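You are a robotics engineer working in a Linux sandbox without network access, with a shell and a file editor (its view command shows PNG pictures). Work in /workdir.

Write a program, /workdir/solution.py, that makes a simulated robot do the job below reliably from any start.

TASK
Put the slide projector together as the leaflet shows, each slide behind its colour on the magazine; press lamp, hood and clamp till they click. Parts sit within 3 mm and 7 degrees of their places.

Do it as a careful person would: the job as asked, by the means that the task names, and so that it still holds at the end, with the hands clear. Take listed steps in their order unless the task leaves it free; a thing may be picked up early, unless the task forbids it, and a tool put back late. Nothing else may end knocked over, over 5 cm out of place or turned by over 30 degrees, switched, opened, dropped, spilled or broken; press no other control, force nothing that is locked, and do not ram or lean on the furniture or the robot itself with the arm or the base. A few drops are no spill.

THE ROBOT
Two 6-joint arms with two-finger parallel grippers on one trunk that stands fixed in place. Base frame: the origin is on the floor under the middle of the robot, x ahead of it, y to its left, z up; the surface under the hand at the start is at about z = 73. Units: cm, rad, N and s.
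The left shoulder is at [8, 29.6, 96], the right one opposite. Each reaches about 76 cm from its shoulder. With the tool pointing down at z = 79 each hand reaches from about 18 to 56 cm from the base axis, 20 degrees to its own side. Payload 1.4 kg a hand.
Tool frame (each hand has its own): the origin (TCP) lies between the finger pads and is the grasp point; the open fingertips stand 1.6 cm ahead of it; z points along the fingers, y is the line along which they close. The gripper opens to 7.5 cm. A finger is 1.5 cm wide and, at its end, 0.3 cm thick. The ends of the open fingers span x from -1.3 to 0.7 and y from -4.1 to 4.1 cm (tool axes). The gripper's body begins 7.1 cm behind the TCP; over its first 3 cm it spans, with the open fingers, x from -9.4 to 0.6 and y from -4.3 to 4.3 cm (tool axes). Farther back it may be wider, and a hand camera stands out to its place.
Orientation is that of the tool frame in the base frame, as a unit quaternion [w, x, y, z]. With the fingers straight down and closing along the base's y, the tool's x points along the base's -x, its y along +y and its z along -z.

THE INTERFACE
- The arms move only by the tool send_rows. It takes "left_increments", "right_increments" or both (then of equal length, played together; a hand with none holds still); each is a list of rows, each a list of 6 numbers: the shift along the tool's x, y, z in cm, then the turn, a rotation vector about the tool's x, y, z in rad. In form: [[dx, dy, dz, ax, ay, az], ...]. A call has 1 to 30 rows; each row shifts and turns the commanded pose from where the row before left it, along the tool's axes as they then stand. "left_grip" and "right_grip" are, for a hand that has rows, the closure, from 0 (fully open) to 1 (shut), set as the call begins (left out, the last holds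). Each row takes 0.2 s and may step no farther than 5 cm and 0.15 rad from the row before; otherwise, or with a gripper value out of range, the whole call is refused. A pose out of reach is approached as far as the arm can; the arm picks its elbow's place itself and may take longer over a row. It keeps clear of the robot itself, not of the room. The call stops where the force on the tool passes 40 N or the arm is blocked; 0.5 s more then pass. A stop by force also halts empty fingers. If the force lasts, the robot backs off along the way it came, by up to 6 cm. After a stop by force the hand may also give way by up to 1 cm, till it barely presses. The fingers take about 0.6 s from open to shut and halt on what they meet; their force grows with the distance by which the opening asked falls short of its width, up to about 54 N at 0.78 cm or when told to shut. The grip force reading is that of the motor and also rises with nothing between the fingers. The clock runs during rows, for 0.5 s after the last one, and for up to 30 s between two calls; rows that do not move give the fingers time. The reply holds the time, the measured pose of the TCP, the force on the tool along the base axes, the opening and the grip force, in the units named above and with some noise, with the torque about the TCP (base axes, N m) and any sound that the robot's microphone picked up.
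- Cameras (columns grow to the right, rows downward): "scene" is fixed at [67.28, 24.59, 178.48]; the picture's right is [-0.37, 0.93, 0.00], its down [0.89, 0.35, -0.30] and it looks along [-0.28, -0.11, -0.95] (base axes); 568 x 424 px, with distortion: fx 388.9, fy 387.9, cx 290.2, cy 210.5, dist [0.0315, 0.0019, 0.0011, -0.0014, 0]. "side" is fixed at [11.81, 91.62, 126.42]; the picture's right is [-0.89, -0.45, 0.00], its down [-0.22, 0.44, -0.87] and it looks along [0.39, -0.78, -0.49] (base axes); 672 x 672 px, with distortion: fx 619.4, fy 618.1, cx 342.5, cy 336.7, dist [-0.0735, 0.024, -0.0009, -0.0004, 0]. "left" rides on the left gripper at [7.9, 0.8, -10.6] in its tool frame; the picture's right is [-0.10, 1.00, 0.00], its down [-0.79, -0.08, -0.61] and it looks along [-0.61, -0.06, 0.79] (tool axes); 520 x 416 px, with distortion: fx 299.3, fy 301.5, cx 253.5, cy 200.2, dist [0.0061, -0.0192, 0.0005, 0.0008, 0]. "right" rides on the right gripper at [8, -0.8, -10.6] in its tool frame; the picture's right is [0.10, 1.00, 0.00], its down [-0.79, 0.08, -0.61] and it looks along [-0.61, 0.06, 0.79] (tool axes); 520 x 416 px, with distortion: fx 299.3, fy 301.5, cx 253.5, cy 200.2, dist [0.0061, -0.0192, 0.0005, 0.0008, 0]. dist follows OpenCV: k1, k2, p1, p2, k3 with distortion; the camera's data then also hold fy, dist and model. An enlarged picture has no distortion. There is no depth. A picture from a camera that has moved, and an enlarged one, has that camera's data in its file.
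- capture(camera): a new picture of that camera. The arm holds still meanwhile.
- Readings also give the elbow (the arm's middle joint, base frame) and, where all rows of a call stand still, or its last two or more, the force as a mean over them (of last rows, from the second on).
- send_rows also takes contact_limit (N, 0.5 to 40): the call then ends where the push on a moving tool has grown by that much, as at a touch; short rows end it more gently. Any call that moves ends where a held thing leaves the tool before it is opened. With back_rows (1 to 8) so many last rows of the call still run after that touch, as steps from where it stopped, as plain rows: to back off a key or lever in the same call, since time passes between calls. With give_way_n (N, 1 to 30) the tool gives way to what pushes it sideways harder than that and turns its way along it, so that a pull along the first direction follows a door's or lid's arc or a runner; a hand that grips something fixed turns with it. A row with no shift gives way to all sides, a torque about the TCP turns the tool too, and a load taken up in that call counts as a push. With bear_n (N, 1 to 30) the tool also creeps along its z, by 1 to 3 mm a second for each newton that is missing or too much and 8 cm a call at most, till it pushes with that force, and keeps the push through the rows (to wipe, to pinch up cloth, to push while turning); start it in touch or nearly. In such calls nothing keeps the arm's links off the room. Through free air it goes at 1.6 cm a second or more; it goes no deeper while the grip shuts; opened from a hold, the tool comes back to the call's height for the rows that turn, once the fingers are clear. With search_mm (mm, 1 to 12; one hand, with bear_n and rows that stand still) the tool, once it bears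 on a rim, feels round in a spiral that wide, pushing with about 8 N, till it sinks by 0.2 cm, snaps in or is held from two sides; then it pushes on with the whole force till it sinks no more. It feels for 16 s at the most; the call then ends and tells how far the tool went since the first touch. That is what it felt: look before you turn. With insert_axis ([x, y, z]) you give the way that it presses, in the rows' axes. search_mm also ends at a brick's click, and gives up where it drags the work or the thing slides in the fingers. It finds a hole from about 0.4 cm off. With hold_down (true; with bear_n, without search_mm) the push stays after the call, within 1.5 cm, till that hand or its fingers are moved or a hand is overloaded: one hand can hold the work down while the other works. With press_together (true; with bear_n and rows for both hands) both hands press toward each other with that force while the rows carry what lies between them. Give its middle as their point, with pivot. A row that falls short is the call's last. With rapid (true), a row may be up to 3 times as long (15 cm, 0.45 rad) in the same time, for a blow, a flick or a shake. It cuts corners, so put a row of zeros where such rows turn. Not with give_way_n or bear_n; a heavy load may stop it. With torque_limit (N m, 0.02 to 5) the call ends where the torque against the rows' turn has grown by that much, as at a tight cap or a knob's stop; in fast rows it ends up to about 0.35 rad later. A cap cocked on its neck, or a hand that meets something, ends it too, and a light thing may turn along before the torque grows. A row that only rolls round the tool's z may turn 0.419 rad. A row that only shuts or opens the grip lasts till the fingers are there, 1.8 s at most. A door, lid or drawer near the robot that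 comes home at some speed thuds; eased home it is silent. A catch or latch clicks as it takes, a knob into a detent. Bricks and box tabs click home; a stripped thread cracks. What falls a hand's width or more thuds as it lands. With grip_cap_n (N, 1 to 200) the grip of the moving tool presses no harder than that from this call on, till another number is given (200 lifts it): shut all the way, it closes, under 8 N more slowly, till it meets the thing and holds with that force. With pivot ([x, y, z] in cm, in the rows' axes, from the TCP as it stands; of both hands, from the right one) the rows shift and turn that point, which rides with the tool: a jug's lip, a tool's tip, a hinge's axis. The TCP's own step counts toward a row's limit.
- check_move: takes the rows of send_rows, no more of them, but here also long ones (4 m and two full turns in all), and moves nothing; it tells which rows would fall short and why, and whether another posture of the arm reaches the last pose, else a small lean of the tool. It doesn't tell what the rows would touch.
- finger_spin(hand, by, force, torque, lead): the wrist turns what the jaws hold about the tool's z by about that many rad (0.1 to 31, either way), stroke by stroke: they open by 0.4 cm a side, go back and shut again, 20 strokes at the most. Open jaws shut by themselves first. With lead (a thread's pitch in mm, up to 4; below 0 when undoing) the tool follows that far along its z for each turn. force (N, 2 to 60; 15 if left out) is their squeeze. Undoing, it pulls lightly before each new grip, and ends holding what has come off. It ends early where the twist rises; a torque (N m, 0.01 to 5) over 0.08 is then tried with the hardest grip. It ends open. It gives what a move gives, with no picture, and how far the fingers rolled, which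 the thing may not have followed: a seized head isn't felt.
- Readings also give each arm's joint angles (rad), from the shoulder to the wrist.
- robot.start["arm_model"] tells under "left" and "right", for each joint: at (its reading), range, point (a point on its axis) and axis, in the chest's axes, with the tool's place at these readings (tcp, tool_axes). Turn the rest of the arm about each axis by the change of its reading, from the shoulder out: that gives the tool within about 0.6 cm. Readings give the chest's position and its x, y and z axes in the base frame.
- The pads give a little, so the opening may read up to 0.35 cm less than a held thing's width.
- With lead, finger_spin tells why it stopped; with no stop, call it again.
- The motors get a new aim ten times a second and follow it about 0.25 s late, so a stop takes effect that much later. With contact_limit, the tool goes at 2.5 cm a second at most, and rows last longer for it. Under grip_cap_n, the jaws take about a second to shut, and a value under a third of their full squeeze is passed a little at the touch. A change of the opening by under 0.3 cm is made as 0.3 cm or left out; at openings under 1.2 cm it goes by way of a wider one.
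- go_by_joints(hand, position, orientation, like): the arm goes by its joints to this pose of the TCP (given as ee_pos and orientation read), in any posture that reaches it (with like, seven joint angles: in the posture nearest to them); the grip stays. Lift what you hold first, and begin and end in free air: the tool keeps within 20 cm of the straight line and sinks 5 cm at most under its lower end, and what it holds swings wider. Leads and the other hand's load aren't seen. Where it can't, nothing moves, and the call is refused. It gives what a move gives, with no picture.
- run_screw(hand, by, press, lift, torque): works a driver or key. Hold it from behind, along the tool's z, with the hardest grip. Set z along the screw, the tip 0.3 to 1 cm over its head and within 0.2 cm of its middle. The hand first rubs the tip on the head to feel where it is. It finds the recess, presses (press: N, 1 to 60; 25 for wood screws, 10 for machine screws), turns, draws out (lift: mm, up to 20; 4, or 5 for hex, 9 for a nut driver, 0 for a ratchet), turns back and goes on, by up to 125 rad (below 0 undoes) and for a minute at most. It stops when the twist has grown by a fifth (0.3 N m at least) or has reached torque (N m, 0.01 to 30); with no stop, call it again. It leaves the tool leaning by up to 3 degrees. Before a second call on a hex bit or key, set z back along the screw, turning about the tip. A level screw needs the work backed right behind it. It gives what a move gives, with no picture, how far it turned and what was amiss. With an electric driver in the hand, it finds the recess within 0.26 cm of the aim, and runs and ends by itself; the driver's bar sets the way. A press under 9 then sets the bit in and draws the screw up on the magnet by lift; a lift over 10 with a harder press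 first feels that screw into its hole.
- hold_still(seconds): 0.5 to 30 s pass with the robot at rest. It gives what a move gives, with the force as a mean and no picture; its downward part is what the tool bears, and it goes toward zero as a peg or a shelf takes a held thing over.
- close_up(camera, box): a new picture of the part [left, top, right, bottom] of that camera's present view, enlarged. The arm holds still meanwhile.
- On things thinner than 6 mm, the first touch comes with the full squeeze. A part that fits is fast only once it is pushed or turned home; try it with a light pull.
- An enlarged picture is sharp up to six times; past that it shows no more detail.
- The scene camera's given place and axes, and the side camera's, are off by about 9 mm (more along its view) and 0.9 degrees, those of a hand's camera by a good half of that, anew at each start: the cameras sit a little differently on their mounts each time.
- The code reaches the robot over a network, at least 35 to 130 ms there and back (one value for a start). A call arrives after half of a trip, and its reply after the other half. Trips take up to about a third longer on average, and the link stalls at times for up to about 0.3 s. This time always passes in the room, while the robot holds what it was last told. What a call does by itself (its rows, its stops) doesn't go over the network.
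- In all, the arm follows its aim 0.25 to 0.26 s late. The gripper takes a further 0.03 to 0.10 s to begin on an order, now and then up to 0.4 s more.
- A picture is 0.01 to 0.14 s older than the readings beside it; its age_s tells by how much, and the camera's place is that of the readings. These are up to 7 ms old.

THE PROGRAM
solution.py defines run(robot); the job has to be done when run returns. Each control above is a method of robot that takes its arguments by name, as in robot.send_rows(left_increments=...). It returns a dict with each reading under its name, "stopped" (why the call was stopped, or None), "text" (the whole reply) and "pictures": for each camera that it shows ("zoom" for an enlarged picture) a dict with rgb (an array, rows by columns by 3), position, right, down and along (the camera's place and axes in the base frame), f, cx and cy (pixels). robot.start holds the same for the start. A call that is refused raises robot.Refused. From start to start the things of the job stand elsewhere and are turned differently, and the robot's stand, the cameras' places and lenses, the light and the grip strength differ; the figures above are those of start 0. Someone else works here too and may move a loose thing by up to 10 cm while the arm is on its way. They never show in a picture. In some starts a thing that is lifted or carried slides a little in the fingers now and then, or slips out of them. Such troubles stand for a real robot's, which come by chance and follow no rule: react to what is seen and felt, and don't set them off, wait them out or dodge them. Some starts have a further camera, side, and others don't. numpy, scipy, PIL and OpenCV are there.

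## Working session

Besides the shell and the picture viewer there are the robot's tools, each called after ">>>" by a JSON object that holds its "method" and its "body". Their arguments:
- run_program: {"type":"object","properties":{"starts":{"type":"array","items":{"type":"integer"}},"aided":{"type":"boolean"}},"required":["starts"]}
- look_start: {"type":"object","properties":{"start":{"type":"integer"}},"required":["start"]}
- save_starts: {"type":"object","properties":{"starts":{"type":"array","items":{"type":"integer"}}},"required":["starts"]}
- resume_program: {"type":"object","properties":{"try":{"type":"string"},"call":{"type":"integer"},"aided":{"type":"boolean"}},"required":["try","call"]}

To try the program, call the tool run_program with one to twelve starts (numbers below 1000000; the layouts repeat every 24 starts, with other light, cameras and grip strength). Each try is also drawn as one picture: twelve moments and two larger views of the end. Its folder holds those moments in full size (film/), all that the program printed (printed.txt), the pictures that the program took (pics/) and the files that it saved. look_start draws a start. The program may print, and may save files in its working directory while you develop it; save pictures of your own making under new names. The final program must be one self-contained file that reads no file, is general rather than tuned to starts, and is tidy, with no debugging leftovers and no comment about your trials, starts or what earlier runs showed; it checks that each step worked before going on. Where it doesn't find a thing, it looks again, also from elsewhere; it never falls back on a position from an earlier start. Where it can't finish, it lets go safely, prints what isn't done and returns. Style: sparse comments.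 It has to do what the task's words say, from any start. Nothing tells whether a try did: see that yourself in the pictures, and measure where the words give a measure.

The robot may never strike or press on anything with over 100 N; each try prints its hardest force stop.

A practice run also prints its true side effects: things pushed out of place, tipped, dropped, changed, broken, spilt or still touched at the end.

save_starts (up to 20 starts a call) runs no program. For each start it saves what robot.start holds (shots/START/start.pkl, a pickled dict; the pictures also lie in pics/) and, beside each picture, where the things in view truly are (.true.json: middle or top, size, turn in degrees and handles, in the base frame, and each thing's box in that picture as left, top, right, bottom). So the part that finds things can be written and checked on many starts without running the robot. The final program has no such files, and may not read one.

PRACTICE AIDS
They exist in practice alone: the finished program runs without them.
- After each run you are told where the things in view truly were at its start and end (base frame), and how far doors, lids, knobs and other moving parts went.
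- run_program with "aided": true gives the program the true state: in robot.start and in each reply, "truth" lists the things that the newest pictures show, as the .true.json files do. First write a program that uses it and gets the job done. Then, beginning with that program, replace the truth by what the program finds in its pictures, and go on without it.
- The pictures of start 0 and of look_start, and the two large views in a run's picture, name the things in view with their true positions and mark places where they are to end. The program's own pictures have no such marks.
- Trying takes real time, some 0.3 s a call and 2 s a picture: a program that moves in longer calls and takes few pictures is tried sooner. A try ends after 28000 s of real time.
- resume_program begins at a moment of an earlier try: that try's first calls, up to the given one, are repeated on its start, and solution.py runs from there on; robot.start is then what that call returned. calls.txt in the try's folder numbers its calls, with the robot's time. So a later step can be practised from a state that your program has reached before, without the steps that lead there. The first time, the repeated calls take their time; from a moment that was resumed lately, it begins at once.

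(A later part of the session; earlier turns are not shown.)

```bash
cd /workdir && wc -l src/*.py *.py
```

```text
    74 src/exp_base.py
   147 src/find.py
   116 src/kin.py
   126 src/models.py
   148 src/models_param.py
   246 src/plan.py
   254 src/see.py
   147 src/shape.py
   263 src/world.py
    34 ba.py
    27 col.py
    36 dev.py
    24 e1.py
    28 e2.py
    46 e3.py
    29 e4.py
    30 exp_head.py
    33 fk1.py
    39 fk2.py
    27 lib.py
    17 m_clamp.py
    30 m_fing.py
    24 m_parts.py
    18 m_proj.py
    48 m_tray.py
    25 m_win.py
    17 mont.py
   209 solution.py
    11 t1.py
    27 t2.py
    19 t3.py
    28 t4.py
  2347 total
```

```bash
cd /workdir && cat src/kin.py src/shape.py src/models.py
```

```text
from functools import lru_cache

import numpy as np
from scipy.spatial.transform import Rotation as Rot

EX, EY, EZ = np.eye(3)
TOP = 73.0


def unit(v):
    v = np.asarray(v, float)
    return v / np.linalg.norm(v, axis=-1, keepdims=True)


def rot(axis, angle=1.0):
    return Rot.from_rotvec(np.asarray(axis, float) * angle).as_matrix()


def rotvec(R):
    return Rot.from_matrix(R[..., :3, :3]).as_rotvec()


def frame(R=np.eye(3), p=(0, 0, 0)):
    T = np.eye(4)
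    T[:3, :3], T[:3, 3] = R, p
    return T


def shift(x, y=None, z=None):
    return frame(p=x if y is None else (x, y, z))


def turn(axis, angle):
    return frame(rot(axis, angle))


def inv(T):
    return frame(T[:3, :3].T, -T[:3, :3].T @ T[:3, 3])


def apply(T, P):
    return np.asarray(P, float) @ T[:3, :3].T + T[:3, 3]


def wrap(a):
    return (a + np.pi) % (2 * np.pi) - np.pi


def carry(start, end):
    """Matrix that restates a small motion (shift, turn) about the point start as one about the point end."""
    A = np.eye(6)
    A[:3, 3:] = np.cross(np.eye(3), np.subtract(end, start)).T
    return A


class Kinematics:
    """Closed-form model of one arm, with its sizes taken from the robot's own description."""

    def __init__(self, model, chest):
        keep = [0, 1, 3, 4, 5, 6]
        self.at = np.array(model['at'])[keep]
        self.range = np.array(model['range'])[keep]
        self.point = np.array(model['point'])[keep] + chest
        self.axis = unit(np.array(model['axis'])[keep])
        R = Rot.from_matrix(np.array(model['tool_axes']).T).as_matrix()
        self.tool = frame(R, np.array(model['tcp']) + chest)
        P, A = self.point, self.axis
        self.base = np.array([P[0, 0], P[0, 1], P[1, 2]])
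        out = np.cross(A[1], EZ)
        self.azimuth = np.arctan2(out[1], out[0])
        self.spin = np.sign(A[0, 2])
        self.r0 = (P[1] - self.base) @ out
        upper, fore = P[2] - P[1], P[3] - P[2]
        self.l1, self.l2 = np.hypot(upper @ out, upper[2]), np.hypot(fore @ out, fore[2])
        link = np.cross(A[4], A[3])
        link *= np.sign(link @ R[:, 2])
        self.l3 = (P[4] - P[3]) @ link
        self.wrist = apply(inv(self.tool), P[3] + self.l3 * link)
        self.zero = np.zeros(6)
        self.sign = np.array([self.spin, 1, 1, 1, np.sign(A[4] @ np.cross(link, A[1])), np.sign(A[5] @ R[:, 2])])
        self.zero = self.at - self._angles(self.tool[None])[0][0]

    def _angles(self, T):
        R, W = T[:, :3, :3], T[:, :3, 3] + T[:, :3, :3] @ self.wrist - self.base
        az = np.arctan2(W[:, 1], W[:, 0])
        out = np.stack([np.cos(az), np.sin(az), 0 * az], 1)
        side = np.cross(EZ, out)
        z = R[:, :, 2]
        pitch = np.arctan2((z * out).sum(1), z[:, 2]) % (2 * np.pi)
        lean = np.arcsin(np.clip((z * side).sum(1), -1, 1))
        ahead = np.cos(pitch)[:, None] * out - np.sin(pitch)[:, None] * EZ
        roll = np.arctan2((np.cross(ahead, R[:, :, 0]) * z).sum(1), (ahead * R[:, :, 0]).sum(1))
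        r = np.hypot(W[:, 0], W[:, 1]) - self.r0 - self.l3 * np.sin(pitch)
        h = W[:, 2] - self.l3 * np.cos(pitch)
        d = np.hypot(r, h)
        bend = np.arccos(np.clip((d * d - self.l1 ** 2 - self.l2 ** 2) / (2 * self.l1 * self.l2), -1, 1))
        first = np.arctan2(r, h) - np.arctan2(self.l2 * np.sin(bend), self.l1 + self.l2 * np.cos(bend))
        q = np.stack([az, first, bend, pitch - first - bend, lean, roll], 1) * self.sign + self.zero
        return q, self.l1 + self.l2 - d

    def solve(self, T):
        """Joint angles of poses, the reach left over (cm) and the distance from the nearest joint stop (rad)."""
        q, spare = self._angles(T.reshape(-1, 4, 4))
        free = np.minimum(q - self.range[:, 0], self.range[:, 1] - q).min(1)
        return (q, spare, free) if T.ndim == 3 else (q[0], spare[0], free[0])

    def chain(self, q):
        T, out = np.eye(4), []
        for a, p, d in zip(self.axis, self.point, np.asarray(q) - self.at):
            R = rot(a, d)
            T = T @ frame(R, p - R @ p)
            out.append(T)
        return out

    def forward(self, q):
        return self.chain(q)[-1] @ self.tool


NEAR = 1.6


class Solid:
    """A convex body lofted through rings of points. Edges: 'all', 'outline' (rounded bodies) or 'none'."""

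    def __init__(self, rings, paint, edges='all'):
        V = np.array(rings, float)
        m, n = V.shape[:2]
        N = np.roll(V, -1, 1)
        normals = np.concatenate([np.cross(N[1:] - V[:-1], V[1:] - N[:-1]).reshape(-1, 3), np.cross(V[[0, -1]], N[[0, -1]]).sum(1)])
        points = np.concatenate([V[:-1].reshape(-1, 3), V[[0, -1], 0]])
        self.points = V.reshape(-1, 3)
        normals = unit(normals)
        normals *= np.sign(((points - self.points.mean(0)) * normals).sum(1))[:, None]
        self.normals, self.offsets = normals, (normals @ self.points.T).max(1)
        side = np.arange((m - 1) * n).reshape(m - 1, n)
        faces = np.vstack([np.full(n, side.size), side, np.full(n, side.size + 1)])
        self.a = np.concatenate([self.points, V[:-1].reshape(-1, 3)])
        self.b = np.concatenate([N.reshape(-1, 3), V[1:].reshape(-1, 3)])
        self.n1 = normals[np.concatenate([faces[:-1].ravel(), side.ravel()])]
        self.n2 = normals[np.concatenate([faces[1:].ravel(), np.roll(side, 1, 1).ravel()])]
        self.crease = ((self.n1 * self.n2).sum(1) < 0.88) & (edges == 'all')
        self.paint, self.drawn = paint, edges != 'none'
        self.slanted = (np.abs(normals).max(1) < 0.99).any() and np.ptp(self.points, axis=0).min() > 0.5 and n in (3, 24)


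def lift(outline, z, axis=2):
    ring = np.column_stack([outline, np.full(len(outline), z)])
    return ring[:, [[2, 0, 1], [0, 2, 1], [0, 1, 2]][axis]]


def rectangle(x0, x1, y0, y1, radius=0.0, steps=4):
    (x0, x1), (y0, y1) = sorted((x0, x1)), sorted((y0, y1))
    if not radius:
        return np.array([[x1, y1], [x0, y1], [x0, y0], [x1, y0]])
    a = np.linspace(0, np.pi / 2, steps)
    corners = rectangle(x0 + radius, x1 - radius, y0 + radius, y1 - radius)
    return np.vstack([c + radius * np.column_stack([np.cos(a + k * np.pi / 2), np.sin(a + k * np.pi / 2)]) for k, c in enumerate(corners)])


def circle(radius, centre=(0, 0), n=24):
    a = np.arange(n) * 2 * np.pi / n
    return radius * np.column_stack([np.cos(a), np.sin(a)]) + centre


def prism(outline, lo, hi, paint, axis=2, edges='all'):
    return Solid([lift(outline, lo, axis), lift(outline, hi, axis)], paint, edges)


def box(x0, x1, y0, y1, z0, z1, paint, edges='all'):
    return prism(rectangle(x0, x1, y0, y1), z0, z1, paint, 2, edges)


def bevelled(x0, x1, y0, y1, z0, z1, depth, cuts, paint):
    """A box whose end at z1 is drawn in by cuts = (at x0, at x1, at y0, at y1) over the last depth."""
    sx, sy, sz = np.sign([x1 - x0, y1 - y0, z1 - z0])
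    foot, top = rectangle(x0, x1, y0, y1), rectangle(x0 + sx * cuts[0], x1 - sx * cuts[1], y0 + sy * cuts[2], y1 - sy * cuts[3])
    return Solid([lift(foot, z0), lift(foot, z1 - sz * depth), lift(top, z1)], paint)


def rounded(x0, x1, y0, y1, z0, z1, corner, fillet, paint, foot=True, steps=3):
    a = np.linspace(0, np.pi / 2, 3)
    levels = [(z0 + fillet * (1 - np.cos(t)), fillet * (1 - np.sin(t))) for t in a] if foot else [(z0, 0)]
    levels += [(z1 - fillet * (1 - np.sin(t)), fillet * (1 - np.cos(t))) for t in a]
    return Solid([lift(rectangle(x0 + d, x1 - d, y0 + d, y1 - d, max(corner - d, 0.02), steps), z) for z, d in levels], paint, 'outline')


def lathe(profile, paint, axis=2, centre=(0, 0), edges='all'):
    return Solid([lift(circle(r, centre), z, axis) for z, r in profile], paint, edges)


class Model:
    def __init__(self, solids):
        self.solids = solids
        drawn = [(k, s) for k, s in enumerate(solids) if s.drawn] or [(0, solids[0])]
        for name in ('a', 'b', 'n1', 'n2', 'crease'):
            setattr(self, name, np.concatenate([getattr(s, name) for _, s in drawn]))
        self.owner = np.concatenate([np.full(len(s.a), k) for k, s in drawn])
        self.low = np.array([s.points.min(0) for s in solids])
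        self.high = np.array([s.points.max(0) for s in solids])
        self.points = np.concatenate([s.points for s in solids])
        self.centre = (self.low.min(0) + self.high.max(0)) / 2
        self.radius = np.linalg.norm(self.points - self.centre, axis=1).max()
        size = self.high - self.low
        area = np.bincount([PAINTS[s.paint] for s in solids], (size * np.roll(size, 1, 1)).sum(1))
        self.shares = {k: a / area.sum() for k, a in enumerate(area) if a and k > PAINTS['glass']}
        self.field = None

    def distance(self, P):
        """Distance of points from the body, up to NEAR, read from a grid that is made at first use."""
        cell, corner = max(0.06, self.radius / 170), self.low.min(0) - NEAR
        if self.field is None:
            self.field = np.full(((self.high.max(0) + NEAR - corner) / cell + 1).astype(int), NEAR, np.float16)
            for s, low, high in zip(self.solids, self.low, self.high):
                lo, hi = ((low - NEAR - corner) / cell + 1e-6).astype(int), ((high + NEAR - corner) / cell + 1 - 1e-6).astype(int)
                X = np.ix_(*[np.float32(c + cell * np.arange(a, b)) for c, a, b in zip(corner, lo, hi)])
                d = np.sqrt(sum(np.maximum(np.maximum(float(a) - x, x - float(b)), 0) ** 2 for x, a, b in zip(X, low, high)))
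                for n, offset in zip(s.normals.tolist(), s.offsets.tolist()) if s.slanted else ():
                    d = np.maximum(d, n[0] * X[0] + n[1] * X[1] + (n[2] * X[2] - offset))
                part = self.field[lo[0]:hi[0], lo[1]:hi[1], lo[2]:hi[2]]
                part[:] = np.minimum(part, d)
        i, j, k = np.moveaxis(((P - corner) / cell + 0.5).astype(np.int32), -1, 0)
        return self.field.ravel()[np.ravel_multi_index((i, j, k), self.field.shape, mode='clip')].astype(np.float32)

    def skin(self, spacing):
        """Points along the edges and across the faces of the body."""
        out = []
        for s, low, high in zip(self.solids, self.low, self.high):
            grid = np.stack(np.meshgrid(*[np.linspace(a, b, int((b - a) / spacing) + 2) for a, b in zip(low, high)]), -1).reshape(-1, 3)
            depth = (grid @ s.normals.T - s.offsets).max(1)
            steps = np.linspace(0, 1, int((high - low).max() / spacing) + 2)[:, None, None]
            out += [grid[np.abs(depth) < 0.05], (s.a + steps * (s.b - s.a)).reshape(-1, 3)]
        out = np.concatenate(out)
        return out[np.unique(np.rint(out / (0.8 * spacing)), axis=0, return_index=True)[1]]


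def cast(origin, rays, scene):
    """First hits of unit rays on a list of (model, pose) before the table: range, model, solid, paint and normal."""
    n = len(rays)
    reach, normal = np.full(n, 1e4), np.tile(EZ, (n, 1))
    which, solid, paint = np.full(n, -1), np.full(n, -1), np.where(rays[:, 2] < -0.2, PAINTS['table'], 0)
    for k, (model, T) in enumerate(scene):
        o, D = (origin - T[:3, 3]) @ T[:3, :3], rays @ T[:3, :3]
        c = model.centre - o
        near = np.flatnonzero(c @ c - (D @ c) ** 2 < model.radius ** 2)
        if not len(near):
            continue
        slope = (1 / (D[near] + 1e-9)).astype(np.float32)
        enter, leave = -np.inf, np.inf
        for i in range(3):
            t0 = (model.low[:, i] - o[i] - 1e-3).astype(np.float32)[:, None] * slope[:, i]
            t1 = (model.high[:, i] - o[i] + 1e-3).astype(np.float32)[:, None] * slope[:, i]
            enter, leave = np.maximum(enter, np.minimum(t0, t1)), np.minimum(leave, np.maximum(t0, t1))
        inside = (enter < leave) & (leave > 0) & (enter < reach[near])
        for j in np.flatnonzero(inside.any(1)):
            s, i = model.solids[j], near[inside[j]]
            along = D[i] @ s.normals.T + 1e-12
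            t = (s.offsets - s.normals @ o) / along
            front = np.where(along < 0, t, -np.inf)
            face, first = front.argmax(1), front.max(1)
            hit = (first < np.where(along > 0, t, np.inf).min(1)) & (first > 0) & (first < reach[i] - 1e-4)
            i = i[hit]
            reach[i], which[i], solid[i], paint[i], normal[i] = first[hit], k, j, PAINTS[s.paint], s.normals[face[hit]] @ T[:3, :3].T
    return reach, which, solid, paint, normal


COLOURS = {
    'unknown': (100, 100, 100), 'glass': (100, 100, 100), 'table': (62, 78, 66), 'wood': (134, 110, 75),
    'deck': (93, 97, 97), 'dark': (47, 47, 45), 'finger': (56, 55, 52), 'china': (178, 174, 157),
    'cream': (151, 146, 125), 'beige': (129, 116, 87), 'steel': (134, 133, 123), 'brass': (133, 105, 44),
    'bulb': (141, 138, 124), 'scarlet': (133, 63, 54), 'filter': (70, 109, 74), 'paper': (194, 188, 168),
    'red': (143, 64, 53), 'orange': (174, 105, 57), 'yellow': (175, 149, 61), 'green': (70, 105, 68),
    'blue': (59, 78, 115), 'purple': (89, 64, 105), 'white': (172, 168, 154)}
PAINTS = {name: k for k, name in enumerate(COLOURS)}
LABELS = ('green', 'red', 'white', 'blue', 'yellow', 'purple', 'orange')
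SIGNS = (-1, 1)
DECK, AXIS_Y, AXIS_Z, BOARD = 3.0, 4.0, 6.3, 0.8
SLOTS = {'mirror': (-11.0, 0.38), 'rear': (-5.0, 0.48), 'filter': (-2.8, 0.28), 'front': (-0.6, 0.48)}
SOCKET_X, HOOD_X, GATE_X, CRADLE_X, WELL = -8.1, -5.7, 2.6, 8.4, (1.0, -4.8)
OPTICS_HOLDERS = ((-7.5, 0.38), (-2.5, 0.48), (2.5, 0.48), (7.5, 0.28))
SLIDE_HOLDERS = tuple((3.0 * k, 0.23) for k in range(-3, 4))
HOLDER_Y, RING, LENS_REST = -10.5, (5.0, -0.5), (-4.55, 9.52)


def slot(x, y, half, foot, top, paint, cut):
    out = []
    for s in SIGNS:
        inner = y + s * 2.58
        out.append(bevelled(x - half - 0.26, x + half + 0.26, inner, inner + s * 0.26, foot, top, 0.2, (0, 0, cut, 0), paint))
        out += [bevelled(x + t * half, x + t * (half + 0.26), y + s * 2.15, inner, foot, top, 0.2, (cut, 0, 0, 0), paint) for t in SIGNS]
    return out


def cradle(x, y, foot, bed, top, paint):
    out = [box(x + t * 1.28, x + t * 2.11, y - 1.96, y + 1.96, foot, bed, paint) for t in SIGNS]
    return out + [bevelled(x + t * 1.28, x + t * 2.11, y + s * 1.96, y + s * 2.71, foot, top, 0.22, (0.19, 0.19, 0.17, 0), paint)
                  for s in SIGNS for t in SIGNS]


def fence(x, y, a, b, top, paint):
    out = [bevelled(x + s * a, x + s * (a + 0.4), y - b - 0.4, y + b + 0.4, DECK, top, 0.24, (0.22, 0, 0, 0), paint) for s in SIGNS]
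    return out + [bevelled(x - a, x + a, y + s * b, y + s * (b + 0.4), DECK, top, 0.24, (0, 0, 0.22, 0), paint) for s in SIGNS]


def disc(radius, level, paint, axis=2, centre=(0, 0), height=0.01):
    return lathe([(level, radius), (level + height, radius)], paint, axis, centre)


def projector_model():
    y = AXIS_Y
    out = [rounded(-13.5, 13.5, -8.8, 8.8, 0, DECK, 1.2, 0.25, 'deck', steps=6)]
    for x, half in SLOTS.values():
        out += [box(x - half, x + half, y - 2.58, y + 2.58, DECK, 3.8, 'dark'), *slot(x, y, half, DECK, 5.8, 'dark', 0.11)]
    out += [disc(1.41, DECK, 'china', 2, (SOCKET_X, y), 1.4), disc(0.95, 4.4, 'glass', 2, (SOCKET_X, y))]
    for y0, y1, z0, z1 in ((-3.2, 3.2, DECK, 4.5), (-3.2, 3.2, 8.1, 9.6), (-3.2, -1.8, 4.5, 8.1), (1.8, 3.2, 4.5, 8.1)):
        out.append(rounded(GATE_X - 0.4, GATE_X + 0.4, y + y0, y + y1, z0, z1, 0.12, 0.12, 'dark'))
    out += cradle(CRADLE_X, y, DECK, 4.4, 6.5, 'deck')
    out += [box(CRADLE_X - 1.28, CRADLE_X + 1.28, y + s * 1.96, y + s * 2.71, DECK, 5.3, 'deck') for s in SIGNS]
    out += fence(HOOD_X, y, 6.67, 3.77, 3.6, 'deck') + fence(*WELL, 5.72, 2.9, 3.7, 'dark')
    return Model(out + [disc(0.22, DECK, 'steel', 2, (s * 12.4, v), 0.05) for s in SIGNS for v in (-7.7, -1.43)])


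def magazine_model(labels=LABELS):
    a, b, inner_a, inner_b, floor = 5.66, 2.835, 5.34, 2.535, 0.375
    out = [box(-inner_a, inner_a, -inner_b, inner_b, 0, floor, 'beige')]
    for s in SIGNS:
        out.append(box(s * inner_a, s * a, -b, b, 0, 2.6, 'beige'))
        out.append(bevelled(-inner_a, inner_a, s * inner_b, s * b, 0, 2.6, 0.15, (0, 0, 0.13, 0), 'beige'))
        for k in range(8):
            x0, x1 = max(1.5 * (k - 4) + 0.2, -inner_a), min(1.5 * (k - 3) - 0.2, inner_a)
            out.append(bevelled(x0, x1, s * 1.93, s * inner_b, floor, 2.57, 0.22, (0.22 * (k > 0), 0.22 * (k < 7), 0, 0), 'beige'))
    out.append(rounded(a - 0.2, a + 1.53, -0.98, 0.98, 1.36, 2.34, 0.15, 0.15, 'dark'))
    return Model(out + [box(1.5 * (k - 3) - 0.6, 1.5 * (k - 3) + 0.6, -b - 0.01, -b, 0.89, 2.3, c) for k, c in enumerate(labels)])


def lens_model():
    return Model([disc(2.145, -3.85, 'dark', 0, height=1.1), disc(1.91, -2.75, 'steel', 0, height=4.41),
                  disc(2.15, 1.66, 'dark', 0, height=2.19), disc(2.2, 2.46, 'scarlet', 0, height=0.29)])


def hood_model():
    vents = [box(x - 0.114, x + 0.114, s * 3.7, s * 3.71, 2.27, 5.2, 'dark') for s in SIGNS for x in -5.1 + 0.705 * np.arange(9)]
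    return Model([box(-6.6, 6.6, -3.7, 3.7, 0, 6.72, 'cream'), rounded(-4.78, 2.98, -1.45, 1.45, 6.72, 8.45, 0.17, 0.17, 'dark', foot=False),
                  disc(1.9, 6.6, 'glass', 0, (0, 3.3)), *vents])


def lamp_model():
    return Model([lathe([(0, 0.68), (0.08, 0.76), (1.62, 0.76)], 'brass'),
                  lathe([(1.62, 0.79), (2.03, 1.1), (4.94, 1.1)], 'bulb', edges='outline'),
                  lathe([(4.94, 1.1), (5.25, 1.1), (5.68, 0.88), (6.0, 0.55)], 'dark', edges='outline'), disc(1.102, 4.94, 'dark')])


def clamp_model():
    legs = [bevelled(-1.23, 1.23, s * 1.99, s * 2.69, 3.13, 0, 0.3, (0.18, 0.18, 0.2, 0), 'scarlet') for s in SIGNS]
    return Model([rounded(-1.23, 1.23, -2.65, 2.65, 3.13, 3.77, 0.14, 0.14, 'scarlet'), *legs])


def plate_model(half, paint, *windows):
    return Model([box(-half, half, -2.5, 2.5, -2.5, 2.5, paint), *windows])


def tray_model(holders):
    out = [prism(rectangle(-10.74, 10.74, -15, 15, 1.0, 6), 0, BOARD, 'wood')]
    for x, half in holders:
        out += slot(x, HOLDER_Y, half, BOARD, 2.15, 'wood', 0.01)
    if holders is OPTICS_HOLDERS:
        return Model(out + [disc(1.45, BOARD, 'wood', 2, RING, 1.3), disc(0.95, 2.1, 'glass', 2, RING)])
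    return Model(out + (cradle(*LENS_REST, BOARD, 1.4, 3.3, 'wood') if holders else []))


FINGER = ((1.41, -0.51, -0.03, 0.26), (-1.09, -2.94, 0.1, 0.69), (-2.82, -4.33, 0.19, 1.36), (-4.32, -6.23, 0.27, 2.2), (-6.3, -9.4, 0.37, 2.4))


def finger_model(opening):
    out = [box(-9.4, 0.75, -opening / 2 - 2.4, opening / 2 + 2.4, -9, -6.2, 'finger', 'none')]
    for s in SIGNS:
        rings = [[(x, s * (opening / 2 + y), z) for x, y in ((0.69, inner), (back, inner), (back, outer), (0.69, outer))] for z, back, inner, outer in FINGER]
        out += [Solid(rings[k:k + 2], 'finger', 'outline' if k < 3 else 'none') for k in range(4)]
    return Model(out)


BULGE = lathe([(-0.75, 0.3), (-0.64, 1.2), (-0.4, 1.9), (0.4, 1.9), (0.64, 1.2), (0.75, 0.3)], 'glass', 0)
MODELS = {
    'projector': projector_model(), 'magazine': magazine_model(), 'lens': lens_model(), 'hood': hood_model(),
    'lamp': lamp_model(), 'clamp': clamp_model(), 'condenser': plate_model(0.39, 'dark', BULGE),
    'mirror': plate_model(0.3, 'steel', disc(2.06, -0.31, 'dark', 0), disc(2.06, 0.3, 'glass', 0)),
    'filter': plate_model(0.2, 'filter', disc(2.06, -0.21, 'glass', 0, height=0.42)),
    'board': tray_model(()), 'optics tray': tray_model(OPTICS_HOLDERS), 'slide tray': tray_model(SLIDE_HOLDERS),
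    'leaflet': Model([prism(np.array([[0, 0], [15.3, 0], [15.2, 26.7]]), -21.1, 21.1, 'paper', 1)]),
    **{c: plate_model(0.15, c, box(-0.16, 0.16, -1.75, 1.75, -1.16, 1.16, 'glass')) for c in LABELS}}
```

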